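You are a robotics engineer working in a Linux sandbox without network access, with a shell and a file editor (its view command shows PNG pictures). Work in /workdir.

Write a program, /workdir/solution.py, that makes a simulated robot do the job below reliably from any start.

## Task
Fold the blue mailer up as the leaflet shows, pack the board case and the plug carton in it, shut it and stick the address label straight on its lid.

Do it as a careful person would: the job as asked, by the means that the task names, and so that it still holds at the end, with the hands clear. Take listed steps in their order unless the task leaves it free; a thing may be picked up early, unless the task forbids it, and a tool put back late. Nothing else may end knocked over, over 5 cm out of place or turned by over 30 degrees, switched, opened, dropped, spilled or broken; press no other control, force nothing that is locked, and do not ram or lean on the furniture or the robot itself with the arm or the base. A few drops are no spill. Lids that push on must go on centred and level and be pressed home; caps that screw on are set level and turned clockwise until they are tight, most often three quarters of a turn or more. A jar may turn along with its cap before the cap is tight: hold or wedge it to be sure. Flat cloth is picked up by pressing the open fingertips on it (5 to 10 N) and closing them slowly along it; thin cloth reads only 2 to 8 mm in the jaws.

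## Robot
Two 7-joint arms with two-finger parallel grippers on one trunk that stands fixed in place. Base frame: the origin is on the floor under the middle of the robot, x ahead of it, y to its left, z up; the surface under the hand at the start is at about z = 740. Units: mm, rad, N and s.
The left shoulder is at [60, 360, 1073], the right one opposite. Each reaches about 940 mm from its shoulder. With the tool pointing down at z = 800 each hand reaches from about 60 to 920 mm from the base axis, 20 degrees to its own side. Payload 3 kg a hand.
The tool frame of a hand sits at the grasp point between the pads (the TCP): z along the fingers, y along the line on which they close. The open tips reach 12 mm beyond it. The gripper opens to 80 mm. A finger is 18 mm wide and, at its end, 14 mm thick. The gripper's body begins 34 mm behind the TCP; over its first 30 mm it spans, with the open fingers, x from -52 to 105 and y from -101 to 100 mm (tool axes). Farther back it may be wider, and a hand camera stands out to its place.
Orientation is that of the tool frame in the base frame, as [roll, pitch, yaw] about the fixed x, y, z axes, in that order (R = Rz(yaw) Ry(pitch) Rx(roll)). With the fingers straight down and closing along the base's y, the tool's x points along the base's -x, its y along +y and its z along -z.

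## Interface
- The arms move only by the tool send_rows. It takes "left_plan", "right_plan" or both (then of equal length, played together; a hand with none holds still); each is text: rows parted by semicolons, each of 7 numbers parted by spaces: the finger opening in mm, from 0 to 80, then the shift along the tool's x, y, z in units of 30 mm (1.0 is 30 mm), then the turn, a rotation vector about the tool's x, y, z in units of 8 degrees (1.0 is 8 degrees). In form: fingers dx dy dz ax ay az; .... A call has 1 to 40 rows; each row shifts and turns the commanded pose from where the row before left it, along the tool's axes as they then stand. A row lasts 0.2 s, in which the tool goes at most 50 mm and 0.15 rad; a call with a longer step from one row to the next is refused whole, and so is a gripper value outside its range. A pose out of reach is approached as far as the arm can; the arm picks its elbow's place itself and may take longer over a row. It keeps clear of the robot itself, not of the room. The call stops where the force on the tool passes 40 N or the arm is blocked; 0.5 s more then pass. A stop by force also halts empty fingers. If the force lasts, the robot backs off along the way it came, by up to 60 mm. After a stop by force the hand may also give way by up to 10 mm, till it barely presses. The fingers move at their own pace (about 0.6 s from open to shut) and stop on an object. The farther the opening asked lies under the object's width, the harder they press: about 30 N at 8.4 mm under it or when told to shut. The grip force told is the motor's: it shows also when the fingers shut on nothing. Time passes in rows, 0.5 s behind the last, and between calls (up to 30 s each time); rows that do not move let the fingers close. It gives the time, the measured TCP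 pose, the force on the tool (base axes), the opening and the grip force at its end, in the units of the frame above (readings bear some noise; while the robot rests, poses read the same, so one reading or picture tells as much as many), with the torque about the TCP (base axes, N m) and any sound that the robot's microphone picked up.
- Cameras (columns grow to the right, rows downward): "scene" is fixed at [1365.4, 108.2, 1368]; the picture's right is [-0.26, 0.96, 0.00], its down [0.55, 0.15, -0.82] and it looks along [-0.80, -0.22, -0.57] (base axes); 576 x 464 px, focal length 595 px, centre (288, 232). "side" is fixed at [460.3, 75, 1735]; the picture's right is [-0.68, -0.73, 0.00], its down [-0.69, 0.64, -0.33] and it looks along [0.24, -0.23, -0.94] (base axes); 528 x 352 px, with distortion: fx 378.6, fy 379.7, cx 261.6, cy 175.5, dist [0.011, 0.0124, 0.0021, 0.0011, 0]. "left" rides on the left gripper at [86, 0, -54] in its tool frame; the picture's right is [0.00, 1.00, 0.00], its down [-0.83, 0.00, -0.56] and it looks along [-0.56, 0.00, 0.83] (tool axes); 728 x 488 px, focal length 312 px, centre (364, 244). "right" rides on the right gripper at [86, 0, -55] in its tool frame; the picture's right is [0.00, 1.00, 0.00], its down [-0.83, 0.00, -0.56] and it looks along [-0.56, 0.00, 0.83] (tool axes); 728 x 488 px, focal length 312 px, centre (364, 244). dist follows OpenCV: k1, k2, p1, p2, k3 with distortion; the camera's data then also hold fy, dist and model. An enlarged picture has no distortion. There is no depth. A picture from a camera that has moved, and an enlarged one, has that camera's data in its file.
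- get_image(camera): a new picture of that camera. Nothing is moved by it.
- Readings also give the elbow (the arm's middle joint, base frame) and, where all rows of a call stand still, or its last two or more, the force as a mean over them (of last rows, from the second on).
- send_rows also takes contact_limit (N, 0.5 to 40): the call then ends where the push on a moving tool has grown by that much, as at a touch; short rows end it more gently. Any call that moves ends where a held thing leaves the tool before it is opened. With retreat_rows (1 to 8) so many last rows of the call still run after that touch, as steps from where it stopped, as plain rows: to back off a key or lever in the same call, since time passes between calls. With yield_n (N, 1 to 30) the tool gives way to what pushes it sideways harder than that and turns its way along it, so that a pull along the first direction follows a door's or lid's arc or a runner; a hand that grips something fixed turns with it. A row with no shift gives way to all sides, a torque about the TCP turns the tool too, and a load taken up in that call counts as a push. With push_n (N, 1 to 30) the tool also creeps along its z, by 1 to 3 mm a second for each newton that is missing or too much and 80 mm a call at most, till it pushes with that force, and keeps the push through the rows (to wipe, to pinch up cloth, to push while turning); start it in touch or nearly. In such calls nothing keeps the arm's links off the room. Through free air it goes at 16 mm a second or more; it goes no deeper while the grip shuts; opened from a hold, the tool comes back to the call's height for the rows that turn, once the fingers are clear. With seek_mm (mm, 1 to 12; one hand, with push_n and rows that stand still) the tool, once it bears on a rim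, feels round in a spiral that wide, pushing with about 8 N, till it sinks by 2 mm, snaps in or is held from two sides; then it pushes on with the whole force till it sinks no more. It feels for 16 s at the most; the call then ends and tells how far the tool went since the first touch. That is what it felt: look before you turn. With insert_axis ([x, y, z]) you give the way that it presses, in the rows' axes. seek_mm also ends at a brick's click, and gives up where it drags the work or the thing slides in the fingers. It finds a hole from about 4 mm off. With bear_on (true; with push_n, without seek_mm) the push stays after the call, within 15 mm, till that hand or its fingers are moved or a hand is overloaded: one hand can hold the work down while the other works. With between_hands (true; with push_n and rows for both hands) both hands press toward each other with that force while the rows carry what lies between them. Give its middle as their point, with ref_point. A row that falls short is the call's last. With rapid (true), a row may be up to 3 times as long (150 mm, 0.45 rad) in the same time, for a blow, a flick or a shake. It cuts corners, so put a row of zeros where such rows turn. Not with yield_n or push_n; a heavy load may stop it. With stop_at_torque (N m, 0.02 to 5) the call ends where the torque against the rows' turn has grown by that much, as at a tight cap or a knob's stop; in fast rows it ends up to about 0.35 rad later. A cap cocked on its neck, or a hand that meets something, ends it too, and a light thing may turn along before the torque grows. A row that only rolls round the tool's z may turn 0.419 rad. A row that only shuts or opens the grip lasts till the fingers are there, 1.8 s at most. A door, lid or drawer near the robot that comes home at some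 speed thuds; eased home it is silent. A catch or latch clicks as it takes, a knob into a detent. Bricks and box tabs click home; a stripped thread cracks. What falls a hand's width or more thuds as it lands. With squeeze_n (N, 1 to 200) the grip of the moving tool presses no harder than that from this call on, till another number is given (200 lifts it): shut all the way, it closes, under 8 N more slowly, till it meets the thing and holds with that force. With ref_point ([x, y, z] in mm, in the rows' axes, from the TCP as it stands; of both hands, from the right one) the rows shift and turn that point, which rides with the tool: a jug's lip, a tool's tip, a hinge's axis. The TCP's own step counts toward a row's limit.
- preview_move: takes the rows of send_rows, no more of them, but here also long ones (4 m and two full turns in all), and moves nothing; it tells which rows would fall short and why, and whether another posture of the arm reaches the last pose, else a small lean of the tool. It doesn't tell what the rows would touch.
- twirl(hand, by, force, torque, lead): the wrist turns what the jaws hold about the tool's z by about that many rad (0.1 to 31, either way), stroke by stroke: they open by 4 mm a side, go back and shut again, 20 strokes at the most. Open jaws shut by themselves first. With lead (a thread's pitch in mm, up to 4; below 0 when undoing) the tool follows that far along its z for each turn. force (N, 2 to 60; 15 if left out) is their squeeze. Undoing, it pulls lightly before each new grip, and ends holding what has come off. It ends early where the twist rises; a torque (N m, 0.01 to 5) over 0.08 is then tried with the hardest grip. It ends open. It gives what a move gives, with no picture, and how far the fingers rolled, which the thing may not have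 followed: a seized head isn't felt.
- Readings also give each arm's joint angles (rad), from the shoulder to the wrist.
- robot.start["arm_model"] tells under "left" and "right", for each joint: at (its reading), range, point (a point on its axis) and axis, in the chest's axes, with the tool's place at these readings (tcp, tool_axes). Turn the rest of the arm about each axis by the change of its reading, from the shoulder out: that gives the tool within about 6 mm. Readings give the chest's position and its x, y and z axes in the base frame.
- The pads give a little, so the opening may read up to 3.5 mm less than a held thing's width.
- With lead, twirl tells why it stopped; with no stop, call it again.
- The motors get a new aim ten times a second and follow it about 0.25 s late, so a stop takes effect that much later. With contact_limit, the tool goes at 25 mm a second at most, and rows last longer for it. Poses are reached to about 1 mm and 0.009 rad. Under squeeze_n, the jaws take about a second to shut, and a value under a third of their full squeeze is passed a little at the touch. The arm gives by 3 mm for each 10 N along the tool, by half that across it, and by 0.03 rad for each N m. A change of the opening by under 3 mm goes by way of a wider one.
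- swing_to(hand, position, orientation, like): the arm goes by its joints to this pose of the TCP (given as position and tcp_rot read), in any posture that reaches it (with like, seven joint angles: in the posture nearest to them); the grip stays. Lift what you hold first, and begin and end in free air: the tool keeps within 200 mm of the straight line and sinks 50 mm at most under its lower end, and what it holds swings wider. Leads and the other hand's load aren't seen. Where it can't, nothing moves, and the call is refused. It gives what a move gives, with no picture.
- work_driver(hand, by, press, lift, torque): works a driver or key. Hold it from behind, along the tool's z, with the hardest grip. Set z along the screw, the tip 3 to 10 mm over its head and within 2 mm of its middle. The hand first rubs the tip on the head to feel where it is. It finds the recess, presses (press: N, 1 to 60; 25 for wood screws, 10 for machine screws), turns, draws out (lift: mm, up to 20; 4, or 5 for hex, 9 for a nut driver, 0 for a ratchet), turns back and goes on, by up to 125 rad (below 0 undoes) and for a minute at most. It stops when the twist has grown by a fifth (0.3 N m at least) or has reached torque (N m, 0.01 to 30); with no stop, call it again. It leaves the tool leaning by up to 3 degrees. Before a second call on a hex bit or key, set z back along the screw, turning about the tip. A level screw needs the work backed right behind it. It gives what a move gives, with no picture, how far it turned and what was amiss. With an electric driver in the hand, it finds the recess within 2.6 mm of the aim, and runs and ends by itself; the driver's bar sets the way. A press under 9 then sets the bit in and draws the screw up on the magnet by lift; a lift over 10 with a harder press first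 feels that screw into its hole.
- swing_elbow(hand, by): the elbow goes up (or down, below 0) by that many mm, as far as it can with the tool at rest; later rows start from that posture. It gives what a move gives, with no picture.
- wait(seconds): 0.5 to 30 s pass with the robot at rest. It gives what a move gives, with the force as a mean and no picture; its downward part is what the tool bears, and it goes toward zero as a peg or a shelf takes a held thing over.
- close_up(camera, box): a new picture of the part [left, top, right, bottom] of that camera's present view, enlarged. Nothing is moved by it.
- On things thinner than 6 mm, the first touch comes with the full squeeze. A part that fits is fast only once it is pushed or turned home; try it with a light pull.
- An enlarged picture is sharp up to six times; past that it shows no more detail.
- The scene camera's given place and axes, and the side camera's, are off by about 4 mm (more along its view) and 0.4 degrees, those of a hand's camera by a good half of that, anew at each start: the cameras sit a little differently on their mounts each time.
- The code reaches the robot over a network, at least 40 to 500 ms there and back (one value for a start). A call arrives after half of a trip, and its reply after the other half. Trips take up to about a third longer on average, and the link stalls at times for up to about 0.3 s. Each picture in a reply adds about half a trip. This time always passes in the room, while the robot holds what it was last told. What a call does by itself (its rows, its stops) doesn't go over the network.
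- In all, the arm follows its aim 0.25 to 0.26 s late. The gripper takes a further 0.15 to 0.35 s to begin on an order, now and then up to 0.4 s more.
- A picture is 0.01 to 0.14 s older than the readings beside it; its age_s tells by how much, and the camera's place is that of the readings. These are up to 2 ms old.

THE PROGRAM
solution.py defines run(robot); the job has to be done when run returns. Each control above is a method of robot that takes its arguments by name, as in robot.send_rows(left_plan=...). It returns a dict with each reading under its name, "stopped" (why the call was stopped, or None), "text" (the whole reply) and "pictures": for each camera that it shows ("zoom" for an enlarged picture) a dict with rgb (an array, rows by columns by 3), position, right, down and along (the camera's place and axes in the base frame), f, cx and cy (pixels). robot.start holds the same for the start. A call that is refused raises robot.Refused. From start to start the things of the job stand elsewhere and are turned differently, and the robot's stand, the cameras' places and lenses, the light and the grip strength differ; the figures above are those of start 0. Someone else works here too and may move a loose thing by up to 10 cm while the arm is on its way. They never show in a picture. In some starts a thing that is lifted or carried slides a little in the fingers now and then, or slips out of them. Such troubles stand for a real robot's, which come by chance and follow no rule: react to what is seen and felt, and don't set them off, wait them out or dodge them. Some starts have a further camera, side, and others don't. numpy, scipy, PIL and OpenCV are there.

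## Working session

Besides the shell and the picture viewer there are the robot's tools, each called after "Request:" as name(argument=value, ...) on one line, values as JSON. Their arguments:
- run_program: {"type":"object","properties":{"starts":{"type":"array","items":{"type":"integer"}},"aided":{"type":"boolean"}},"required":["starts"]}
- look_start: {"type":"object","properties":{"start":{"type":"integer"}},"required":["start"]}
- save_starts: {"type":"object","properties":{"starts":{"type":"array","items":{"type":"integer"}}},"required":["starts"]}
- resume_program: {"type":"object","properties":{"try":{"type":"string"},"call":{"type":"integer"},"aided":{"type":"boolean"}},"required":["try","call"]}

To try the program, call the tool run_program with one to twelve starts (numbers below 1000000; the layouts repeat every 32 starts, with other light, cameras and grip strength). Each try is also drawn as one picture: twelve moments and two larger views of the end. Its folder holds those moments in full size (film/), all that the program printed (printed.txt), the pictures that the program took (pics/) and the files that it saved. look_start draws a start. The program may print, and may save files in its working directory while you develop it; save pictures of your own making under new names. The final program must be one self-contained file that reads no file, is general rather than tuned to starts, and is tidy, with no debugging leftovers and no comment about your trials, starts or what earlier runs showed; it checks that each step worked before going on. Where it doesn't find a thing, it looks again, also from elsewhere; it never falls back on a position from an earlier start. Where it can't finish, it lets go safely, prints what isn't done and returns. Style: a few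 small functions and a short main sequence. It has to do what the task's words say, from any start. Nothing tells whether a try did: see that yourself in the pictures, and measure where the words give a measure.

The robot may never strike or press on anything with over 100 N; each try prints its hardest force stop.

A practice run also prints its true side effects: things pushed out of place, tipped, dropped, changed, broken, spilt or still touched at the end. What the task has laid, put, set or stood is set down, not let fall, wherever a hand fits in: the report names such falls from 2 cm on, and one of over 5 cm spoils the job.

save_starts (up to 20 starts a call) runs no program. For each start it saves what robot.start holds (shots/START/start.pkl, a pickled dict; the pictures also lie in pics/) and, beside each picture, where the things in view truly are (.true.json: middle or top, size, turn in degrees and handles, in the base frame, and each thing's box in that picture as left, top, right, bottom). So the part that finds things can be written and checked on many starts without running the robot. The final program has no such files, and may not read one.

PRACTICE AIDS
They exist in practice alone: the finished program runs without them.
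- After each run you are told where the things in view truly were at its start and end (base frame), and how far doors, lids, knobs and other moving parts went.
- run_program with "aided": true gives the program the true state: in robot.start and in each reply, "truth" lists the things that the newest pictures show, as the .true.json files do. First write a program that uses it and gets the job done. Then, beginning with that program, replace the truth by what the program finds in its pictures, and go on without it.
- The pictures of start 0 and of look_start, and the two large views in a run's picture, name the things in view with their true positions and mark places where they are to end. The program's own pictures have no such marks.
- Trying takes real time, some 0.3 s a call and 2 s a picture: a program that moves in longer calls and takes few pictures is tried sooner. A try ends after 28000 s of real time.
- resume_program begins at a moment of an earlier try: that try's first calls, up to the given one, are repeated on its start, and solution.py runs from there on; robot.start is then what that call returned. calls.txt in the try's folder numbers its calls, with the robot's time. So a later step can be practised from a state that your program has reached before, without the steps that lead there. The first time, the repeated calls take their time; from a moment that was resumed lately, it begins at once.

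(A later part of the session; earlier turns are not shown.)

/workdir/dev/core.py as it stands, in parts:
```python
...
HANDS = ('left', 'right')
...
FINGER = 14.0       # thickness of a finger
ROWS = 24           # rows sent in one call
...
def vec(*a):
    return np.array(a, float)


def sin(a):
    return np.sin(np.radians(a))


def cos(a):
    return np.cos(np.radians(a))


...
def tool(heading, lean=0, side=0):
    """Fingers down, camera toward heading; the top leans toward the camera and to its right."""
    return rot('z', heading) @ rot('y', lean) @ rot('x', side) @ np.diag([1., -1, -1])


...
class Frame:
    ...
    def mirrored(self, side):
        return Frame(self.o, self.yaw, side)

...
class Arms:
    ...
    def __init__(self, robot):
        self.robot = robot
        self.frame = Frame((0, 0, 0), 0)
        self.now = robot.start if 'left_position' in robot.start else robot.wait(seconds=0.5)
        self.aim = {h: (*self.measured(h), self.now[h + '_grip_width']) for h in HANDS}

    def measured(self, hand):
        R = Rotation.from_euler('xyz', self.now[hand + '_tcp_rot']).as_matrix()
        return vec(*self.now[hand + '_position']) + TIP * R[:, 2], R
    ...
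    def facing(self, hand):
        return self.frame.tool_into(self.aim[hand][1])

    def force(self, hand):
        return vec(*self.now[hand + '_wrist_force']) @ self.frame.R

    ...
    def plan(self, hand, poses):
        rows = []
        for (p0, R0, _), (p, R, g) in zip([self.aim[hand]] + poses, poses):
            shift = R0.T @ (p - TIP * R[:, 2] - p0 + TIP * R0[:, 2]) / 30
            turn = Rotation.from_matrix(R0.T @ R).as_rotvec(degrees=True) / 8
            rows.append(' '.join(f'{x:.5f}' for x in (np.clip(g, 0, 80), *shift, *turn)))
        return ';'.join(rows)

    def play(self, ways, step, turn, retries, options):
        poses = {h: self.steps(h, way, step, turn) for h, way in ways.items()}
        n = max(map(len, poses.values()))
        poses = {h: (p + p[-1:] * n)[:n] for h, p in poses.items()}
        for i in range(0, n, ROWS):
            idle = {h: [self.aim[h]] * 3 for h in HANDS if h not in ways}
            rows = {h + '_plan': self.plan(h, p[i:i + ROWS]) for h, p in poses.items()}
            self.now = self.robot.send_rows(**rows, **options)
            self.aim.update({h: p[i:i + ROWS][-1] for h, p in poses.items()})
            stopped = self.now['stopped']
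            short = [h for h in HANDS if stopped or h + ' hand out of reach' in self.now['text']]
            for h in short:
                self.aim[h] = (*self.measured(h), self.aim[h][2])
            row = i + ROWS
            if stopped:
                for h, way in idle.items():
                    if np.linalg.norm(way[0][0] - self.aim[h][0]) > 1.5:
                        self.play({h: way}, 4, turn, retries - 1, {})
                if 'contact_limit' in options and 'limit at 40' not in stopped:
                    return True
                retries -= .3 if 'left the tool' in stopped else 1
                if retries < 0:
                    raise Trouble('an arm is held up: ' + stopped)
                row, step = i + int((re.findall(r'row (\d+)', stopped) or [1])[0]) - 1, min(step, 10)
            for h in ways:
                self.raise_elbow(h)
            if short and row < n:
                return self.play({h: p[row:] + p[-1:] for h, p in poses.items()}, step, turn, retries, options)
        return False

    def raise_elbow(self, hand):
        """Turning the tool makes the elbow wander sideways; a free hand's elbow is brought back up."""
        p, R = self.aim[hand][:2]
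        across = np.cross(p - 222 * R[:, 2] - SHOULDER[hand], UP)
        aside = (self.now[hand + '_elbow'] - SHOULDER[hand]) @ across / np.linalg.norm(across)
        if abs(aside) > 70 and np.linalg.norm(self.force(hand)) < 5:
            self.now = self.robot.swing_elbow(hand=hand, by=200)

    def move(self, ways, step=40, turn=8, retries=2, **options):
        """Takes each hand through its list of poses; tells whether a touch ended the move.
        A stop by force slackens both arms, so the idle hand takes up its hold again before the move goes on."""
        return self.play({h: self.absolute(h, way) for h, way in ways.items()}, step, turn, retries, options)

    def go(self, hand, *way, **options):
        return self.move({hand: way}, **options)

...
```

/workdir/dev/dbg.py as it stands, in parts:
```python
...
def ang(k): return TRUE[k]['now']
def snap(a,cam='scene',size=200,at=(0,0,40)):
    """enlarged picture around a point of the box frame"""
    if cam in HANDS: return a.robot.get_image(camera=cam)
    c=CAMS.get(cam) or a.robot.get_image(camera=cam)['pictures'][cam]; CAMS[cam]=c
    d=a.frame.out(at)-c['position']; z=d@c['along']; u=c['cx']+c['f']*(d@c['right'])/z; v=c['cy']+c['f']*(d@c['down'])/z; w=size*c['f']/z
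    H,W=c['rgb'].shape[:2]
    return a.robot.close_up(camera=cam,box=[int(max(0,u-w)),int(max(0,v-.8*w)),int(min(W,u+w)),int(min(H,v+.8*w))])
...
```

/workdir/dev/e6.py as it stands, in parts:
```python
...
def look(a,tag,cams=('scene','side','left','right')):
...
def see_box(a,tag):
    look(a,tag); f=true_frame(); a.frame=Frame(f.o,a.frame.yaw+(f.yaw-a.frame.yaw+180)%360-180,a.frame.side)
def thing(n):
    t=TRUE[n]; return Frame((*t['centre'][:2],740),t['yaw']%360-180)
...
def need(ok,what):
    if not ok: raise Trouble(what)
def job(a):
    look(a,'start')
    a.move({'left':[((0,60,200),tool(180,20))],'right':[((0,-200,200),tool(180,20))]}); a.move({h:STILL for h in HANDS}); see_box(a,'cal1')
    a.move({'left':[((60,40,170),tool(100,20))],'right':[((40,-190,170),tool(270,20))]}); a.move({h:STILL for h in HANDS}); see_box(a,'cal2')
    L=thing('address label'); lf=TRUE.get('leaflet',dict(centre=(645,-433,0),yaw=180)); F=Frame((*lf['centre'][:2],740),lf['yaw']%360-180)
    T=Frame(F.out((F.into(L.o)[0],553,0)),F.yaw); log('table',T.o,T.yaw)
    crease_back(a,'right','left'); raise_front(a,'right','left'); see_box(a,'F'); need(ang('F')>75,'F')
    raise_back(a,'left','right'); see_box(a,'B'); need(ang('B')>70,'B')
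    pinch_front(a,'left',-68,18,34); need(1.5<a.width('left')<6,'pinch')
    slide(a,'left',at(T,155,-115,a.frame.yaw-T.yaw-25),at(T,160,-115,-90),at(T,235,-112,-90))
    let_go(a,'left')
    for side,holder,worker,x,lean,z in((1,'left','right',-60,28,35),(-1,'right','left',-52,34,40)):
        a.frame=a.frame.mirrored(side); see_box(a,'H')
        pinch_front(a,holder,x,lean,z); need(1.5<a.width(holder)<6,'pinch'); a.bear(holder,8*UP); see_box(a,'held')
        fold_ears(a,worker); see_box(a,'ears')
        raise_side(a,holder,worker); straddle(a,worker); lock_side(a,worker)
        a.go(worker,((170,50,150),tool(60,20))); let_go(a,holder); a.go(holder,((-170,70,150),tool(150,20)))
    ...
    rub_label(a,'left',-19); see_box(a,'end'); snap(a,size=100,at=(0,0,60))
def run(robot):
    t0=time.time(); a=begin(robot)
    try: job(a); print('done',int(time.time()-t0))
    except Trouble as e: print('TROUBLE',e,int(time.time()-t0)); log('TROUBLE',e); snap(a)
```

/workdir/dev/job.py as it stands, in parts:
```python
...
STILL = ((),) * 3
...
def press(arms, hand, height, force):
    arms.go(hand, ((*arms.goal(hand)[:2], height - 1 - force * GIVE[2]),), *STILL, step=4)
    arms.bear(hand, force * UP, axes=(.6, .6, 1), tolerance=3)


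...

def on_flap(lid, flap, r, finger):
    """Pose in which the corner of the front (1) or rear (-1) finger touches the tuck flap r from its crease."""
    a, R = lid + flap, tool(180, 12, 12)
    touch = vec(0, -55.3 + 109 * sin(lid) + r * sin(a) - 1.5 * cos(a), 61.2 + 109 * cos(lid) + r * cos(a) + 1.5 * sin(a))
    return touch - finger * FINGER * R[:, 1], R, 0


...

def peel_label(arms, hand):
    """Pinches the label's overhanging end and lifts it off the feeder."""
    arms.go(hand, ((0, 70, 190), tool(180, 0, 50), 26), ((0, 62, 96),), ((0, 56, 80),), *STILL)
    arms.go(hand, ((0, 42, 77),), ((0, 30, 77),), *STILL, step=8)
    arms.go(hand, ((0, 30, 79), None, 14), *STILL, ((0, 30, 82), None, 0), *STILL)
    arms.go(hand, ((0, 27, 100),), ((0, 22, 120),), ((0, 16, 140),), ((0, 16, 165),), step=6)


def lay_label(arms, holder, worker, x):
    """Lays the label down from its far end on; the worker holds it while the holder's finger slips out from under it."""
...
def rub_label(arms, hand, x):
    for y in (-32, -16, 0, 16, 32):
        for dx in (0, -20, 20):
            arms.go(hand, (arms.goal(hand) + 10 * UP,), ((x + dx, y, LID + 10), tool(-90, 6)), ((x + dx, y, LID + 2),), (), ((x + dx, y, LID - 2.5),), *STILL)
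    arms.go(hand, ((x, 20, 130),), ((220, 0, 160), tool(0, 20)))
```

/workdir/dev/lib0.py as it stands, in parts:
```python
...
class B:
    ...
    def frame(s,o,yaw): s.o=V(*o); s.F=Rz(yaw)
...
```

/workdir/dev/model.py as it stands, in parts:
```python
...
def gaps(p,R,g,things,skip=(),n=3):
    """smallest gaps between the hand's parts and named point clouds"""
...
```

```bash
cd /workdir && cat dev/model.py dev/ik.py dev/lay.py lg; ls runs/052_start0 | head -50; nproc; free -g
```

```text
import sys; sys.path.insert(0,'/workdir/dev')
from clear import *
def fill(poly,d=3):
    poly=np.array(poly,float); lo,hi=poly.min(0),poly.max(0)
    G=np.stack(np.meshgrid(np.arange(lo[0],hi[0],d),np.arange(lo[1],hi[1],d)),-1).reshape(-1,2)
    G=G[[cv2.pointPolygonTest(poly.astype('f4'),tuple(map(float,g)),False)>=0 for g in G]]
    E=np.vstack([np.linspace(a,b,int(np.linalg.norm(a-b)/d)+2) for a,b in zip(poly,np.roll(poly,1,0))])
    P=np.vstack([G,E]); return np.c_[P,np.full(len(P),1.5)]
def rect(x0,x1,y0,y1): return [(x0,y0),(x1,y0),(x1,y1),(x0,y1)]
PAN={'floor':(None,None,None,rect(-93,93,-56,56)),'F':('floor',(0,56.3),(1,0),rect(-89.5,89.5,56.3,114.5)),'B':('floor',(0,-56.3),(-1,0),rect(-89.5,89.5,-116,-56.3)),
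 'L':('B',(0,-116),(-1,0),rect(-82,82,-225,-116)),'T':('L',(0,-225),(-1,0),rect(-76.5,76.5,-275,-225))}
for s,n in((1,'l'),(-1,'r')):
    PAN['ef'+n]=('F',(s*90,0),(0,-s),[(s*90,59),(s*141,59),(s*141,97),(s*116,110),(s*90,112)])
    PAN['eb'+n]=('B',(s*90,0),(0,-s),[(s*90,-59),(s*141,-59),(s*141,-97),(s*116,-110),(s*90,-112)])
    PAN['w'+n]=('L',(s*82,0),(0,-s),[(s*82,-117),(s*105,-124),(s*123,-141),(s*131,-163),(s*131,-198),(s*82,-216)])
    PAN['O'+n]=('floor',(s*93.3,0),(0,-s),rect(s*93.3,s*152.4,-57,57))
    PAN['T'+n]=('O'+n,(s*152.4,0),(0,-s),rect(s*152.4,s*158.5,-54,54))
    PAN['I'+n]=('T'+n,(s*158.5,0),(0,-s),[(s*158.5,-53),(s*216,-50),(s*216,50),(s*158.5,53)])
PTS={k:fill(v[3]) for k,v in PAN.items()}
def box(**A):
    out={}
    for k in PAN:
        P=PTS[k]; j=k
        while PAN[j][0]:
            par,o,ax,_=PAN[j]; o=vec(*o,1.5)
            P=o+Rotation.from_rotvec(vec(*ax,0)*A.get(j,0),degrees=True).apply(P-o); j=par
        out[k]=P
    return out
def parts(g):
    return {'fing+':(-9,9,g/2,g/2+14,-24,0),'fing-':(-9,9,-g/2-14,-g/2,-24,0),'knuck+':(-10,10,g/2+2,g/2+25,-46,-30),'knuck-':(-10,10,-g/2-25,-g/2-2,-46,-30),'palm':(-18,18,-101,101,-112,-46),'block':(-52,-30,-13,13,-94,-54),'cam':(72,106,-13,13,-96,-57),'l7':(-44,44,-44,44,-187,-120),'wrist':(-58,58,-58,58,-330,-187)}
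def gaps(p,R,g,things,skip=(),n=3):
    """smallest gaps between the hand's parts and named point clouds"""
    o=[]
    for k,P in things.items():
        Q=(P-vec(*p))@R
        for name,b in parts(g).items():
            if (name[:4],k) in skip or name[:4] in skip: continue
            if name in('l7','wrist'):
                q=np.c_[np.hypot(Q[:,0],Q[:,1])-b[1],np.abs(Q[:,2]-(b[4]+b[5])/2)-(b[5]-b[4])/2]
            else:
                b=np.reshape(b,(3,2)); q=np.abs(Q-b.mean(1))-(b[:,1]-b[:,0])/2
            o.append(((np.linalg.norm(np.maximum(q,0),axis=1)+np.minimum(q.max(1),0)).min(),name,k))
    o.append(((vec(*p)+hand_points(g)[:-60]@R.T)[np.abs(hand_points(g)[:-60,2])>45][:,2].min(),'body','table'))
    return [(round(a),b,c) for a,b,c in sorted(o)[:n]]
def wrist(h,p,R):
    """capsules (a,b,r) of the wrist links, base frame"""
    z=R[:,2]; c=p-222*z; W=c
    for _ in range(4):
        d=W-SHOULDER[h]; L=np.linalg.norm(d); d/=L; L=min(L,719); x=(326**2-393**2+L*L)/(2*L); n=vec(0,0,1)-d*d[2]; n/=np.linalg.norm(n)
        E=SHOULDER[h]+x*d+np.sqrt(max(0,326**2-x*x))*n
        u=E-W; u=u-z*(u@z); u/=np.linalg.norm(u); W=c+88*u
    a=np.cross(z,u); f=(E-W)/np.linalg.norm(E-W)
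    return [(W-5*a,W+80*a,54),(c+20*z,c-40*z,48),(W+90*a,W+70*a+180*f,40),(W+180*f,E,58),(c+60*z,c+35*z,44)]
def capdist(C,P):
    o=[]
    for a,b,r in C:
        t=np.clip((P-a)@(b-a)/((b-a)@(b-a)),0,1); o.append(np.linalg.norm(P-a-t[:,None]*(b-a),axis=1).min()-r)
    return min(o)
def capcap(C,D): return min(capdist(C,np.linspace(a,b,12))-r for a,b,r in D)
import sys; sys.path.insert(0,'/workdir/dev')
from model import *
from scipy.optimize import least_squares
M=load(0)[0]['arm_model']; CH=vec(0,0,1073.2)
def fk(h,q):
    m=M[h]; R=np.eye(3); t=np.zeros(3); pts=[]
    for a,p,q0,qi in zip(m['axis'],m['point'],m['at'],q):
        pts.append(R@vec(*p)+t+CH)
        Q=Rotation.from_rotvec(vec(*a)*(qi-q0)).as_matrix(); t=t+R@(vec(*p)-Q@vec(*p)); R=R@Q
    Rt=R@np.array(m['tool_axes']).T
    return R@vec(*m['tcp'])+t+CH+TIP*Rt[:,2],Rt,pts
def ik(h,p,R,q3=0):
    """joint angles with the elbow up; returns q, smallest margin, residual"""
    rng=np.array(M[h]['range']); best=None
    def res(q):
        P,Q,_=fk(h,q); return np.r_[(P-p)/100,Rotation.from_matrix(Q@R.T).as_rotvec(),(q[2]-q3)*.3]
    for q7 in(-2.5,-.8,1):
      for q5 in (0,):
        q=np.array(M[h]['at']); q[6]=q7; q[4]=q5; q[1]=.4; q[3]=1.8; d=p-SHOULDER[h]; q[0]=-np.arctan2(d[1],d[0])
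        s=least_squares(res,q,bounds=(rng[:,0],rng[:,1]),max_nfev=60)
        if best is None or s.cost<best.cost-1e-6: best=s
        if best.cost<1e-6: break
      if best.cost<1e-6: break
    q=best.x; m=np.minimum(q-rng[:,0],rng[:,1]-q)
    return q,f'm{m.min():.2f}@{m.argmin()+1} e{np.linalg.norm(best.fun[:6])*100:.0f}'
np.set_printoptions(precision=1,suppress=True,linewidth=200)
if __name__=='__main__':
    for x,y,yaw in((420,-180,8),(350,-100,-22),(350,-265,16),(420,-265,-22)):
        for hd,sd in((0,-55),(180,55)):
            print('pick',x,y,yaw,hd,*ik('left',vec(x,y,815),rot('z',yaw)@tool(hd,0,sd)))
    for x in(470,520,570):
        for h in HANDS:
            for hd,sd in((90,-48),(270,48)):
                print('lay',h,x,hd,*ik(h,vec(x,-19,810),tool(hd,0,sd)))
import pickle, json, glob, numpy as np, cv2
def load(s):
    T={}
    for f in glob.glob(f'/workdir/shots/{s}/pics/*.true.json'):
        for t in json.load(open(f))['things']: T[t['name']]=t
    return pickle.load(open(f'/workdir/shots/{s}/start.pkl','rb')),T
def proj(c,P):
    d=P-c['position']; z=d@c['along']; x=d@c['right']/z; y=d@c['down']/z
    if 'dist' in c:
        k1,k2,p1,p2,k3=c['dist']; r=x*x+y*y; k=1+k1*r+k2*r*r+k3*r**3
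        x,y=x*k+2*p1*x*y+p2*(r+2*x*x),y*k+p1*(r+2*y*y)+2*p2*x*y
    return np.stack([np.where(z>1,c['cx']+c['f']*x,-1e4),c['cy']+c.get('fy',c['f'])*y],-1)
if __name__=='__main__':
  tiles=[]
  for s in range(32):
    d,T=load(s); m=T['blue mailer']; a=np.radians(m['yaw']+180)
    ex=np.array([np.cos(a),np.sin(a),0]);ey=np.array([-np.sin(a),np.cos(a),0]);o=np.array(m['centre'])
    f=lambda n:np.round([(np.array(T[n]['centre'])-o)@e for e in(ex,ey)]).astype(int).tolist() if n in T else None
    gap=None
    if 'leaflet' in T:
        L=T['leaflet'];b=np.radians(L['yaw']+180);n=np.array([-np.sin(b),np.cos(b),0])
        gap=int((o-275*ey-np.array(L['centre']))@n-96)
    print(s,'gap',gap,'lab',f('address label'),'B',f('board case'),'P',f('plug carton'),end=' | ' if s%2==0 else '\n')
    X,Y=np.meshgrid(np.arange(100,1050,3.),np.arange(750,-560,-3.))
    u=proj(d['pictures']['side'],np.stack([X,Y,740+0*X],-1)).astype('f4')
    im=cv2.remap(d['pictures']['side']['rgb'][...,::-1].copy(),u[...,0],u[...,1],cv2.INTER_LINEAR)
    cv2.putText(im,str(s),(5,20),0,.7,(0,0,255),2)
    if s in(0,1,4,7,9,12,14,18,27,30): tiles.append(im)
  cv2.imwrite('/workdir/dev/a.png',np.vstack([np.hstack(tiles[:5]),np.hstack(tiles[5:])]))
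#!/bin/bash
# lg START [pattern] [width] [RUN]
d=$(ls -d /workdir/runs/${4:-*}_start$1 | tail -1)
grep -E "${2:-.}" $d/log.txt | sed 's/the force on the tool changed by as much.*/touch/; s/stops so far.*//; s/hardest press.*//; s/<job//' | cut -c1-${3:-200}
calls.txt
film
film.png
log.txt
look01_start.pkl
look02_cal1.pkl
look03_cal2.pkl
look04_F.pkl
look05_B.pkl
look06_H.pkl
look07_held.pkl
look08_ears.pkl
look09_locked.pkl
look10_H.pkl
look11_held.pkl
look12_ears.pkl
look13_locked.pkl
look14_tray.pkl
look15_dragged.pkl
look16_above.pkl
look17_taken.pkl
look18_packed.pkl
look19_dragged.pkl
look20_above.pkl
look21_taken.pkl
look22_packed.pkl
look23_wing.pkl
look24_wingheld.pkl
look25_wing.pkl
look26_wingheld.pkl
look27_wings.pkl
look28_shut.pkl
pics
printed.txt
solution.py
2
               total        used        free      shared  buff/cache   available
Mem:               3           0           3           0           0           3
Swap:              0           0           0
```

View /workdir/start0/pics/000_scene.png

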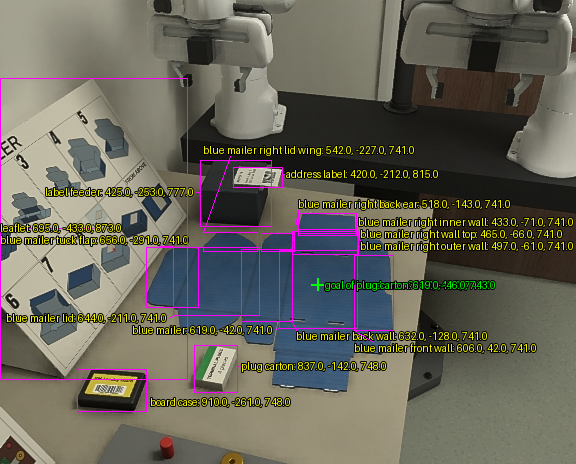

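```bash
cd /workdir && ./lg 0 . 170 052 | awk '/LOOK wings/{f=1} f' | head -70; ./lg 0 . 170 052 | grep -B6 "LOOK wings"; ls runs | tail; cat runs/052_start0/calls.txt | tail -3
```

```text
LOOK wings B=91 F=90 Il=90 Ir=89 Ol=90 Or=90 T=1 Tl=89 Tr=90 ebl=90 ebr=90 efl=90 efr=90 wl=95 wr=103
#390 swing_lid t774 L[0.4 -89. 211.5] g0 f[-0.1 0.2 0.3] R[93.8 -2. 71.7] g50 f[-0.3 0.5 -0.7]   
#391 press<swing_lid t776 R[96.4 -1.1 60.4] g50 f[0.2 -0.8 6.5]   
#392 bear<press t778 R[96.3 -1.1 60.2] g50 f[-0.1 -0. 12.4]   
#393 swing_lid t783 L[-1.4 60.6 132.4] g0 f[0.5 -0.3 1.6] fr[0 -1 10] L=60 T=3 M[555,7,741]/93/0 C[557,-25,751]/3/0 C[557,42,751]/3/0  
#394 swing_lid t786 L[-1. 77.3 81. ] g0 f[0.7 0.8 0.4] fr[0 -1 10] L=82  
#395 tuck_flap t792 R[-0.3 -60.2 77.6] g50 f[-0. 0.7 0.4]   
#396 press<tuck_flap t794 R[-0.8 -59.1 58.8] g50 f[0.2 0.1 0.8]   
#397 bear<press t795 R[-0.9 -59.1 58.4] g50 f[0.1 -0.4 4.8]   
#398 bear<press t797 R[-0.7 -59.2 58.4] g51 f[-0.3 1.2 9.7]   
#399 tuck_flap t799 L[0.8 107.5 75.7] g0 f[-1. 1.2 0.4] fr[0 1 9] L=84  
#400 tuck_flap t801 L[0.6 105.6 56.5] g0 f[-0.5 1.1 4.5] fr[0 0 9] L=88 T=13  
#401 tuck_flap t803 L[0.5 102.5 47.9] g0 f[0.9 5.8 4.9] fr[0 0 9] T=27  
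#402 tuck_flap t805 L[0.2 98. 41.3] g0 f[-1.5 6.2 5. ] fr[0 0 10] T=42  
#403 tuck_flap t807 L[-0. 93.1 39.7] g0 f[-1.4 6.5 2.3] fr[1 2 12] L=86 T=49 M[557,6,741]/92/0 C[558,-25,751]/3/0 C[559,42,751]/3/0  
#404 tuck_flap t808 L[-0. 92.1 39.2] g0 f[-1.3 6.8 2.9] fr[1 1 10] T=51 M[557,6,742]/92/0 C[558,-25,752]/3/0  
#405 tuck_flap t810 L[-0.3 88.6 39.2] g0 f[-1.1 7. 1.3] fr[0 -1 12] T=54 M[559,6,742]/92/0 C[560,-25,752]/2/0 C[561,42,751]/2/0  
#406 tuck_flap t811 L[-0.4 87.1 38.5] g0 f[-2.1 8.8 2.5] fr[1 0 11] T=56  
#407 tuck_flap t813 L[-0.2 88.4 45.1] g0 f[-1.3 4.4 0.7] fr[1 -2 11] L=84  
#408 tuck_flap t815 L[-0.3 83.8 54.6] g0 f[-1.2 6.9 0.3] fr[0 -4 9] L=78 T=67 M[560,6,742]/92/1 C[560,-25,752]/2/1 C[561,42,751]/2/1  
#409 tuck_flap t817 L[0.7 78.2 70.6] g0 f[-3.4 5. 1.2] fr[1 -3 10] L=68 T=78 M[560,6,742]/92/0 C[560,-26,752]/2/0 C[561,42,751]/2/0  
#410 tuck_flap t819 L[0.3 69.9 88.1] g0 f[-1.8 4. 0.9] fr[1 -4 11] L=58 T=88  
#411 tuck_flap t821 L[0.2 60.8 90.2] g0 f[-0.3 3.8 0.3] fr[0 -5 11] L=55 T=103  
#412 tuck_flap t823 L[0.3 62.9 79.1] g0 f[0.3 3.8 3.7] fr[2 -4 12] L=61 M[560,6,741]/92/0 C[560,-26,751]/2/0  
#413 tuck_flap t825 L[1.1 64.4 71.9] g0 f[0.9 4.3 6.3] fr[1 -4 12]   
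#414 tuck_flap t826 L[1.1 66.7 63.7] g0 f[2.1 5.9 7.6] fr[0 -3 11]   
#415 tuck_flap t829 L[0.2 87.4 70.2] g0 f[0.5 2.3 0.8] fr[1 -3 11] T=78 C[560,-25,751]/2/0  
#416 tuck_flap t832 R[230. -40.4 152.9] g50 f[-0.2 0.3 -0.1] L=63 T=76 M[561,6,741]/91/0 C[561,-26,751]/2/0 C[563,42,751]/2/0  
#417 press_lid t836 L[-0.4 33.2 125.9] g0 f[-1. 0.7 0.1] L=54 T=60 M[573,6,741]/90/0 C[572,-26,751]/0/0 C[576,42,751]/0/0  
#418 press_lid t839 L[-0.2 37.7 90.1] g0 f[0.8 0.2 0.5] L=74 M[585,6,741]/89/0 C[583,-28,751]/-1/0 C[588,42,751]/-1/0  
#419 press_lid t841 L[-0.9 36.6 75.4] g0 f[-0.1 0.4 0.9] L=82 M[589,6,741]/88/0 C[587,-29,751]/-1/0 C[592,43,751]/-2/0  
#420 press_lid t843 L[-0.2 36. 67.5] g0 f[-0.6 1.6 4.4] L=86 T=54 M[590,5,741]/88/0 C[588,-29,751]/-1/0 C[593,42,751]/-2/0  
#421 press_lid t844 L[0. 35.9 65.9] g0 f[-1.3 2.5 8.3] T=50  
#422 press_lid t847 L[-197.9 -37.5 149. ] g0 f[1.2 0. -0.2] L=54 C[593,43,751]/-2/0  
#423 look<see_box get_image scene 
#424 look<see_box get_image side 
#425 look<see_box get_image left 
#426 look<see_box get_image right 
LOOK shut B=91 F=91 Il=90 Ir=89 L=54 Ol=90 Or=90 T=50 Tl=89 Tr=90 ebl=90 ebr=90 efl=90 efr=90 wl=95 wr=103
TROUBLE lid
#427 snap get_image scene 
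#428 snap close_up scene 
#384 job t768 L[-214.3 32.6 151.2] g36 f[0.5 -1.4 0.5] q[-0. 0.1 0.3 2.5 0.3 0.6 -1.5]   
#385 job t769 L[-200.9 41.5 261.6] g36 f[-0.1 0.6 -0.5] q[-0. -0.2 0.3 2.4 0.3 0.9 -1.5]   
#386 look<see_box get_image scene 
#387 look<see_box get_image side 
#388 look<see_box get_image left 
#389 look<see_box get_image right 
LOOK wings B=91 F=90 Il=90 Ir=89 Ol=90 Or=90 T=1 Tl=89 Tr=90 ebl=90 ebr=90 efl=90 efr=90 wl=95 wr=103
047_start0
048_start0
049_start0
050_start0
051_start0
052_start0
052_start12
052_start2
052_start7
053_start2
426 848.2 s get_image
427 848.6 s get_image
428 849.0 s close_up
```

```bash
cd /workdir && python3 - <<'E'
import re
s=open('dev/job.py').read()
a=s.index('def on_flap'); b=s.index('def peel_label')
new='''def on_flap(lid, flap, r, tilt=33, g=80):
    """Pose in which the front finger's tip bears on the tuck flap, r from its crease."""
    a, R = lid + flap, tool(180, 12, tilt)
    touch = vec(0, -55.3 + 109 * sin(lid) + r * sin(a) - 1.5 * cos(a), 61.2 + 109 * cos(lid) + r * cos(a) + 1.5 * sin(a))
    return touch - (FINGER * (a < 90 + tilt) + g / 2) * R[:, 1], R, g


def swing_lid(arms, holder, worker):
    def behind(a):
        return on_flap(a, 0, np.interp(a, (0, 84), (36, 42)), np.interp(a, (0, 70), (4, 33)))
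    arms.move({holder: [((150, 0, 120), tool(0, 36), 50), ((96, 0, 72),), *STILL],
               worker: [((-150, -90, 260), *behind(-8)[1:]), ((0, -135, 250),), behind(-8), *STILL]})
    press(arms, holder, 60, 12)
    arms.go(worker, *[behind(a) for a in range(0, 85, 6)], *STILL, step=15)
    arms.go(holder, ((125, -10, 100),), ((140, -85, 120), tool(-45, 28)), ((25, -72, 100), tool(-90, 26)), ((25, -58, 74),), *STILL)
    press(arms, holder, 60, 22)


def tuck_flap(arms, holder, worker):
    """Folds the flap over the front wall, then takes lid and flap between the jaws and leads the flap in behind the wall."""
    R = arms.facing(worker)
    for y, z in ((84, 62), (83, 50), (78, 43), (73, 42), (69, 42), (66, 42)):
        arms.go(worker, (vec(0, y, z) - 40 * R[:, 1],), *STILL, step=5)
        if arms.force(worker)[1] > 13:
            break
    for lid, flap, r, g in ((78, 76, 38, 80), (72, 85, 38, 80), (64, 93, 37, 80), (54, 102, 36, 70), (51, 116, 35, 50),
                            (54, 117, 34, 39), (60, 117, 34, 39), (65, 117, 34, 39), (69, 116, 34, 39)):
        arms.go(worker, on_flap(lid, flap, r, g=g), *STILL, step=5)


def press_lid(arms, holder, worker):
    """The front finger lets the flap go, and the rear one pushes the lid home."""
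    def rear_finger(lid, tilt, g):
        R = tool(180, 12, tilt)
        return vec(0, -55.3 + 73 * sin(lid), 62.7 + 73 * cos(lid)) + g / 2 * R[:, 1], R, g
    arms.go(worker, rear_finger(70, 24, 48), *STILL, rear_finger(71, 15, 70), *STILL, step=5)
    for lid in (76, 82, 87, 90, 92, 94, 96):
        arms.go(worker, rear_finger(lid, 15, 70), *STILL, step=5)
        if lid > 85 and arms.force(worker)[2] > 14:
            break
    arms.move({worker: [((0, 60, 130),), ((-200, 0, 150), tool(180, 10))],
               holder: [((25, -68, 110),), ((130, -60, 130), tool(-45, 28)), ((230, -40, 150),)]})


'''
open('dev/job.py','w').write(s[:a]+new+s[b:])
s=open('dev/core.py').read()
s=s.replace("""for h in HANDS}

    def measured""","""for h in HANDS}
        self.off = {h: np.zeros(3) for h in HANDS}      # how far a free hand came to rest beside its aim

    def measured""")
s=s.replace("""        rows = []
        for (p0, R0, _), (p, R, g) in zip([self.aim[hand]] + poses, poses):""","""        rows, start = [], (self.aim[hand][0] + self.off[hand], *self.aim[hand][1:])
        for (p0, R0, _), (p, R, g) in zip([start] + poses, poses):""")
s=s.replace("""            self.aim.update({h: p[i:i + ROWS][-1] for h, p in poses.items()})
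""","""            for h, p in poses.items():
                self.arrive(h, p[i:i + ROWS])
""")
s=s.replace("""                self.aim[h] = (*self.measured(h), self.aim[h][2])
""","""                self.aim[h], self.off[h] = (*self.measured(h), self.aim[h][2]), np.zeros(3)
""")
s=s.replace("""    def play(self""","""    def arrive(self, hand, poses):
        self.aim[hand] = poses[-1]
        error = self.measured(hand)[0] - poses[-1][0]
        at_rest = len(poses) > 3 and np.allclose(poses[-4][0], poses[-1][0]) and np.linalg.norm(self.force(hand)) < 1.6
        self.off[hand] = .7 * error * (at_rest and 1.2 < np.linalg.norm(error) < 9)

    def play(self""")
s=s.replace("""            self.now = self.robot.swing_elbow(hand=hand, by=200)
""","""            self.now = self.robot.swing_elbow(hand=hand, by=200)
            for h in HANDS if self.now['stopped'] else ():
                self.off[h] = self.measured(h)[0] - self.aim[h][0]
""")
open('dev/core.py','w').write(s)
e=open('dev/e6.py').read()
open('dev/ecommon.py','w').write(e[:e.index('def job(a)')])
open('dev/e7.py','w').write(e[:e.index('def job(a)')]+'''def job(a):
    a.frame=a.frame.mirrored(-1); see_box(a,'wings')
    swing_lid(a,'right','left'); look(a,'swung'); tuck_flap(a,'right','left'); look(a,'tucked'); snap(a,size=130,at=(0,0,60)); press_lid(a,'right','left'); see_box(a,'shut'); need(ang('L')>88,'lid')
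    box=a.frame.mirrored(1); a.frame=L=thing('address label')
    a.go('right',((40,20,170),tool(180,30)),*STILL); look(a,'label'); a.frame=thing('address label')
    peel_label(a,'right'); look(a,'peeled')
    a.frame=box; lay_label(a,'right','left',-19); look(a,'laid'); snap(a,size=100,at=(0,0,60))
    rub_label(a,'left',-19); see_box(a,'end'); snap(a,size=100,at=(0,0,60))
'''+e[e.index('def run(robot)'):])
E
./mk e7; sed -n 380,390p runs/052_start0/calls.txt; cat > dev/c5.py <<'E'
from model import *
exec(open('/workdir/dev/job.py').read())
S=dict(F=90,B=90,Ol=90,Or=90,Tl=90,Tr=90,Il=90,Ir=90,efl=90,efr=90,ebl=90,ebr=90,wl=100,wr=100)
for lid,flap,r,g in ((78, 76, 38, 80), (72, 85, 38, 80), (64, 93, 37, 80), (54, 102, 36, 70), (51, 116, 35, 50),(54, 117, 34, 39), (60, 117, 34, 39), (65, 117, 34, 39), (69, 116, 34, 39)):
    B=box(**S,L=lid,T=flap); print(lid,flap,gaps(*on_flap(lid,flap,r,g=g),B,n=5), np.round(B['T'][B['T'][:,2].argmin()]))
E
python3 dev/c5.py
```

```text
380 758.9 s wait
381 762.9 s send_rows
382 765.2 s send_rows
383 766.4 s send_rows
384 768.1 s send_rows
385 769.4 s send_rows
386 769.7 s get_image
387 770.0 s get_image
388 770.4 s get_image
389 770.8 s get_image
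390 774.1 s send_rows
78 76 [(2, 'fing+', 'T'), (13, 'fing+', 'F'), (17, 'fing-', 'L'), (24, 'palm', 'T'), (24, 'palm', 'L')] [-76.  72.  39.]
72 85 [(2, 'fing+', 'T'), (8, 'fing+', 'F'), (21, 'fing-', 'L'), (22, 'palm', 'T'), (22, 'palm', 'L')] [-76.  67.  49.]
64 93 [(2, 'fing+', 'T'), (13, 'fing+', 'F'), (23, 'palm', 'T'), (23, 'palm', 'L'), (24, 'cam', 'L')] [-76.  61.  63.]
54 102 [(2, 'fing+', 'T'), (24, 'palm', 'T'), (24, 'palm', 'L'), (24, 'fing+', 'F'), (25, 'cam', 'L')] [-76.  52.  80.]
51 116 [(2, 'fing+', 'T'), (13, 'fing-', 'L'), (19, 'palm', 'T'), (19, 'palm', 'L'), (21, 'cam', 'L')] [-76.  40.  81.]
54 117 [(2, 'fing+', 'T'), (3, 'fing-', 'L'), (13, 'fing-', 'T'), (15, 'knuck-', 'L'), (15, 'knuck-', 'T')] [-76.  40.  76.]
60 117 [(2, 'fing-', 'L'), (2, 'fing+', 'T'), (13, 'fing+', 'F'), (16, 'palm', 'L'), (16, 'palm', 'T')] [-76.  41.  66.]
65 117 [(1, 'fing-', 'L'), (2, 'fing+', 'T'), (4, 'fing+', 'F'), (14, 'palm', 'L'), (14, 'palm', 'T')] [-76.  41.  57.]
69 116 [(-2, 'fing+', 'F'), (-1, 'fing-', 'L'), (2, 'fing+', 'T'), (13, 'palm', 'L'), (13, 'palm', 'T')] [-76.  41.  50.]
```

```bash
cd /workdir && sed -i 's/(69, 116, 34, 39)/(68, 116, 33, 38)/' dev/job.py && ./mk e7
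```

```text
(no output)
```

Request:
resume_program(try="052_start0", call=385, aided=true)

```text
start 0: the program ran to its end; ended at 854 s after 61 calls; force stops 0; side effects: none; picture: runs/054_start0/film.png
truly, at the start (base frame, mm): blue mailer middle [619.0, -42.0, 741.0], turned -171.0 degrees; board case middle [910.0, -261.0, 748.0], turned 99.0 degrees; blue mailer inside top [619.0, -46.0, 743.0], turned -171.0 degrees; plug carton middle [837.0, -142.0, 748.0], turned -177.0 degrees; address label middle [420.0, -212.0, 815.0], turned -172.0 degrees; label feeder middle [425.0, -253.0, 777.0], turned -172.0 degrees; blue mailer right lid wing middle [542.0, -227.0, 741.0], turned to 0.0 degrees (shut 90.0, open 0.0); blue mailer right back ear middle [518.0, -143.0, 741.0], turned to 0.0 degrees (shut 90.0, open 0.0); blue mailer lid middle [644.0, -211.0, 741.0], turned to -0.0 degrees (shut 90.0, open 0.0); blue mailer tuck flap middle [656.0, -291.0, 741.0], turned to -0.0 degrees (shut 90.0, open 0.0); leaflet middle [695.0, -433.0, 873.0], turned 180.0 degrees; blue mailer right wall top middle [465.0, -66.0, 741.0], turned to 0.0 degrees (shut 90.0, open 0.0); blue mailer right inner wall middle [433.0, -71.0, 741.0], turned to 0.0 degrees (shut 90.0, open 0.0); blue mailer back wall middle [632.0, -128.0, 741.0], turned to -0.0 degrees (shut 90.0, open 0.0); blue mailer right outer wall middle [497.0, -61.0, 741.0], turned to -0.0 degrees (shut 90.0, open 0.0); blue mailer front wall middle [606.0, 42.0, 741.0], turned to 0.0 degrees (shut 90.0, open 0.0)
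truly, at the end (base frame, mm): blue mailer middle [563.0, 30.0, 741.0], turned -104.0 degrees; board case middle [552.0, -2.0, 751.0], turned 167.0 degrees; plug carton middle [571.0, 63.0, 751.0], turned 167.0 degrees; address label middle [420.0, -212.0, 815.0], turned -172.0 degrees; blue mailer left lid wing middle [580.0, 107.0, 818.0], turned to 98.7 degrees (shut 90.0, open 0.0); blue mailer left wall top middle [584.0, 118.0, 800.0], turned to 91.3 degrees (shut 90.0, open 0.0); blue mailer left outer wall middle [585.0, 121.0, 771.0], turned to 89.5 degrees (shut 90.0, open 0.0); blue mailer left inner wall middle [583.0, 114.0, 771.0], turned to 88.0 degrees (shut 90.0, open 0.0); blue mailer left back ear middle [614.0, 110.0, 769.0], turned to 89.5 degrees (shut 90.0, open 0.0); blue mailer tuck flap middle [509.0, 43.0, 873.0], turned to 28.6 degrees (shut 90.0, open 0.0); blue mailer right wall top middle [531.0, -103.0, 784.0], turned to 56.4 degrees (shut 90.0, open 0.0); blue mailer right inner wall middle [537.0, -78.0, 801.0], turned to 54.5 degrees (shut 90.0, open 0.0); blue mailer lid middle [575.0, 27.0, 835.0], turned to 51.0 degrees (shut 90.0, open 0.0); blue mailer right lid wing middle [544.0, -45.0, 819.0], turned to 102.7 degrees (shut 90.0, open 0.0); blue mailer right back ear middle [572.0, -66.0, 769.0], turned to 87.2 degrees (shut 90.0, open 0.0); blue mailer right outer wall middle [536.0, -82.0, 761.0], turned to 41.2 degrees (shut 90.0, open 0.0)
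truly, parts that move: blue mailer right lid wing turns from 90 (shut) to 0 (open) degrees: 0 at the start, -2.1 to 172 on the way, 102.7 at the end; blue mailer right back ear turns from 90 (shut) to 0 (open) degrees: 0 at the start, -68.9 to 152.4 on the way, 87.2 at the end; blue mailer lid turns from 90 (shut) to 0 (open) degrees: -0 at the start, -3.8 to 87.6 on the way, 51 at the end; blue mailer tuck flap turns from 90 (shut) to 0 (open) degrees: -0 at the start, -0 to 57 on the way, 28.6 at the end; blue mailer right wall top turns from 90 (shut) to 0 (open) degrees: 0 at the start, -0.4 to 99.7 on the way, 56.4 at the end; blue mailer right inner wall turns from 90 (shut) to 0 (open) degrees: 0 at the start, 0 to 103.5 on the way, 54.5 at the end; blue mailer back wall turns from 90 (shut) to 0 (open) degrees: -0 at the start, -0 to 159.7 on the way, 91.3 at the end; blue mailer right outer wall turns from 90 (shut) to 0 (open) degrees: -0 at the start, -0.7 to 90.4 on the way, 41.2 at the end
TROUBLE lid 159
```

```bash
cd /workdir; ./lg 0 . 190 054 | grep -v "look<" | head -60
```

```text
LOOK wings Ir=58 L=-1 Or=43 T=1 Tl=92 Tr=57 ebr=88 efr=90 wl=99 wr=105
#5 swing_lid t772 L[0. -130. 209.1] g80 f[0.1 -0.9 -0.2] R[95. -2.9 68.6] g50 f[0.4 -0.2 0.1] B=90 F=90 M[558,10,741]/90/0 C[557,-23,751]/1/0 C[561,44,751]/1/0  
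#6 press<swing_lid t774 R[98. -0.9 61.7] g50 f[1. 3. 11.5] Ir=56 Or=39 Tr=67 M[558,11,742]/90/0 C[557,-23,752]/1/0 ebr=85 C[562,44,752]/1/0 wr=103  
#7 swing_lid t780 L[-6. 48.2 112.9] g80 f[-1.7 -0.8 1. ] fr[6 3 10] q[1.5 0.5 -0.8 2.5 -0.4 -0.3 -0.3] L=80 Or=35 T=5 Tr=70 M[558,11,741]/91/0 C[557,-22,751]/1/0 ebr=87 C[561,45,751]/1/0 wr=
#8 raise_elbow<swing_lid elbow left t781 [ 1.5  0.5 -0.8  2.5 -0.4 -0.3 -0.3] -> [ 1.5  0.5 -0.8  2.5 -0.4 -0.3 -0.3] 
#9 swing_lid t782 L[-6.2 49.2 105.9] g80 f[-1.1 0. 0.6] fr[6 2 10] q[1.5 0.5 -0.8 2.5 -0.4 -0.3 -0.3] L=82 wr=107  
#10 raise_elbow<swing_lid elbow left t784 [ 1.5  0.5 -0.8  2.5 -0.4 -0.3 -0.3] -> [ 1.3  0.5 -0.6  2.5  0.2 -0.3 -0.8] 
#11 swing_lid t789 R[30. -60.8 74.8] g50 f[-0.7 -0.5 -0.9] Or=41 T=3 efl=90 wr=103  
#12 press<swing_lid t792 R[24.1 -59.7 59.8] g50 f[1.3 2.6 13. ] M[558,11,742]/91/0 C[557,-22,752]/1/0  
#13 bear<press t793 R[24.2 -60.2 59.3] g50 f[2.3 1.9 19.4]   
#14 bear<press t794 R[24.1 -60.1 59.4] g50 f[0.3 0.2 19.6]   
#15 look get_image scene 
#16 look get_image side 
#17 look get_image left Il=88 Ol=90 Tr=58
#18 look get_image right 
LOOK swung B=91 F=90 Il=88 Ir=55 L=83 Ol=90 Or=41 T=3 Tl=91 Tr=58 ebr=87 efl=90 efr=90 wl=99 wr=103
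#19 tuck_flap t798 L[-5.5 50.5 84.9] g79 f[-1.2 -1.7 4.3] fr[2 1 18] q[1.3 0.5 -0.5 2.5 0.2 -0.3 -0.8] L=88 T=13 M[558,11,741]/91/0  
#20 raise_elbow<tuck_flap elbow left t799 [ 1.3  0.5 -0.5  2.5  0.2 -0.3 -0.8] -> [ 1.3  0.5 -0.5  2.5  0.2 -0.3 -0.8] 
#21 tuck_flap t801 L[-4.5 49.4 73.1] g79 f[-2.5 -1.3 6. ] fr[1 1 18] q[1.3 0.6 -0.5 2.5 0.2 -0.3 -0.8] T=30  
#22 tuck_flap t803 L[-4.3 45.5 67.4] g79 f[-3.2 1.7 12.5] fr[0 1 19] q[1.2 0.6 -0.5 2.4 0.1 -0.4 -0.8] T=43  
#23 tuck_flap t805 L[-4.1 42.6 65.5] g80 f[-1.7 7.3 7.8] fr[0 -1 18] q[1.2 0.6 -0.5 2.4 0.1 -0.3 -0.7] L=86 T=49  
#24 tuck_flap t806 L[-4.3 41.2 64.2] g80 f[-0.7 9.6 5.6] fr[-1 -1 18] q[1.2 0.6 -0.5 2.4 0.1 -0.3 -0.7] T=54  
#25 tuck_flap t808 L[-4.1 39.3 63.4] g80 f[-0.7 12.2 6.4] fr[0 -1 17] q[1.2 0.6 -0.5 2.4 0.1 -0.3 -0.7] F=92 T=57  
#26 tuck_flap t810 L[-4.6 38.9 70.4] g80 f[-0.8 4.7 1.6] fr[0 -1 17] q[1.2 0.6 -0.5 2.4 0.1 -0.3 -0.8] T=48 M[559,11,742]/91/0  
#27 tuck_flap t812 L[-5.6 31.8 81.5] g80 f[0. 1.5 1.5] fr[0 -2 17] T=34  
#28 raise_elbow<tuck_flap elbow left t813 [ 1.2  0.6 -0.5  2.4  0.1 -0.3 -0.8] -> [ 1.2  0.6 -0.5  2.4  0.1 -0.3 -0.8] 
#29 tuck_flap t815 L[-4.3 25.9 97. ] g80 f[0.5 1.8 0.3] fr[0 -2 17] L=82 T=32  
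#30 raise_elbow<tuck_flap elbow left t816 [ 1.2  0.5 -0.5  2.4  0.1 -0.3 -0.8] -> [ 1.2  0.5 -0.5  2.4  0.1 -0.3 -0.8] 
#31 tuck_flap t818 L[-3.7 20.2 111.3] g70 f[-0.9 0.8 0.9] fr[0 -2 17] L=76 T=29 M[559,11,741]/91/0  
#32 raise_elbow<tuck_flap elbow left t819 [ 1.3  0.5 -0.6  2.4  0.1 -0.2 -0.8] -> [ 1.3  0.5 -0.6  2.4  0.1 -0.2 -0.8] 
#33 tuck_flap t820 L[-3.1 18.4 108.3] g50 f[-0.5 0.9 1. ] fr[0 -2 18]   
#34 tuck_flap t822 L[-2.1 23.8 103.3] g39 f[-0.1 0.3 0.7] fr[-1 -1 17]   
#35 raise_elbow<tuck_flap elbow left t823 [ 1.3  0.5 -0.5  2.4  0.1 -0.3 -0.8] -> [ 1.3  0.5 -0.5  2.4  0.1 -0.3 -0.8] 
#36 tuck_flap t825 L[-2. 25.8 92.6] g39 f[0.9 -0.1 1.2] fr[-1 -1 18] L=83  
#37 raise_elbow<tuck_flap elbow left t826 [ 1.2  0.5 -0.5  2.4  0.1 -0.3 -0.8] -> [ 1.2  0.5 -0.5  2.4  0.1 -0.3 -0.8] 
#38 tuck_flap t828 L[-1.8 27.3 84. ] g39 f[0. 0.8 0.3] fr[0 -2 18] L=87  
#39 raise_elbow<tuck_flap elbow left t829 [ 1.2  0.6 -0.5  2.4  0.1 -0.3 -0.8] -> [ 1.2  0.6 -0.5  2.4  0.1 -0.3 -0.8] 
#40 tuck_flap t831 L[-1.9 29.4 81.9] g38 f[0.7 0.4 3.7] fr[0 -2 17] T=27 M[558,11,741]/91/0  
#41 raise_elbow<tuck_flap elbow left t832 [ 1.2  0.6 -0.5  2.4  0.1 -0.3 -0.8] -> [ 1.2  0.6 -0.5  2.4  0.1 -0.3 -0.8] 
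#42 look get_image scene 
#43 look get_image side 
#44 look get_image left 
#45 look get_image right 
LOOK tucked B=91 F=91 Il=88 Ir=55 L=87 Ol=90 Or=41 T=27 Tl=91 Tr=57 ebr=87 efl=90 efr=90 wl=99 wr=103
#46 snap get_image scene 
#47 snap close_up scene ebl=90
#48 press_lid t837 L[1.5 47.6 77.9] g70 f[0.1 -1. 0.6] fr[1 -1 17] L=81  
#49 press_lid t838 L[1.4 49.4 72.4] g70 f[-0.2 -0.1 0.6] fr[0 -2 17] L=83  
#50 press_lid t840 L[1.5 50.6 65. ] g70 f[0.5 0.5 0.7] fr[0 -1 17] L=85  
#51 press_lid t842 L[3. 52.3 58. ] g70 f[-0.8 0.7 1. ] fr[0 0 18] L=87 T=30  
#52 press_lid t844 L[3.2 51.7 56.9] g70 f[-0.9 2.2 5.4] fr[0 -2 16] T=33  
#53 press_lid t845 L[3.2 51.5 56.5] g70 f[-0.3 7. 12.4] fr[0 -2 18]   
#54 press_lid t847 L[3.1 51.4 56.4] g70 f[-1. 8. 13.3] fr[0 -3 17]   
#55 press_lid t848 L[2.9 51.3 56.2] g69 f[-1.5 10.1 18.6] fr[-1 -3 16] T=35 M[559,11,741]/91/0  
#56 press_lid t852 L[-201. -2. 147.9] g70 f[-0.6 0.4 0.6] R[227.4 -38.5 150.6] g49 f[0.1 0.8 -0.2] L=51 T=29 M[563,30,741]/76/0  
LOOK shut B=91 F=91 Il=88 Ir=54 L=51 Ol=90 Or=41 T=29 Tl=91 Tr=56 ebl=90 ebr=87 efl=90 efr=90 wl=99 wr=103
TROUBLE lid
#61 snap close_up scene 
```

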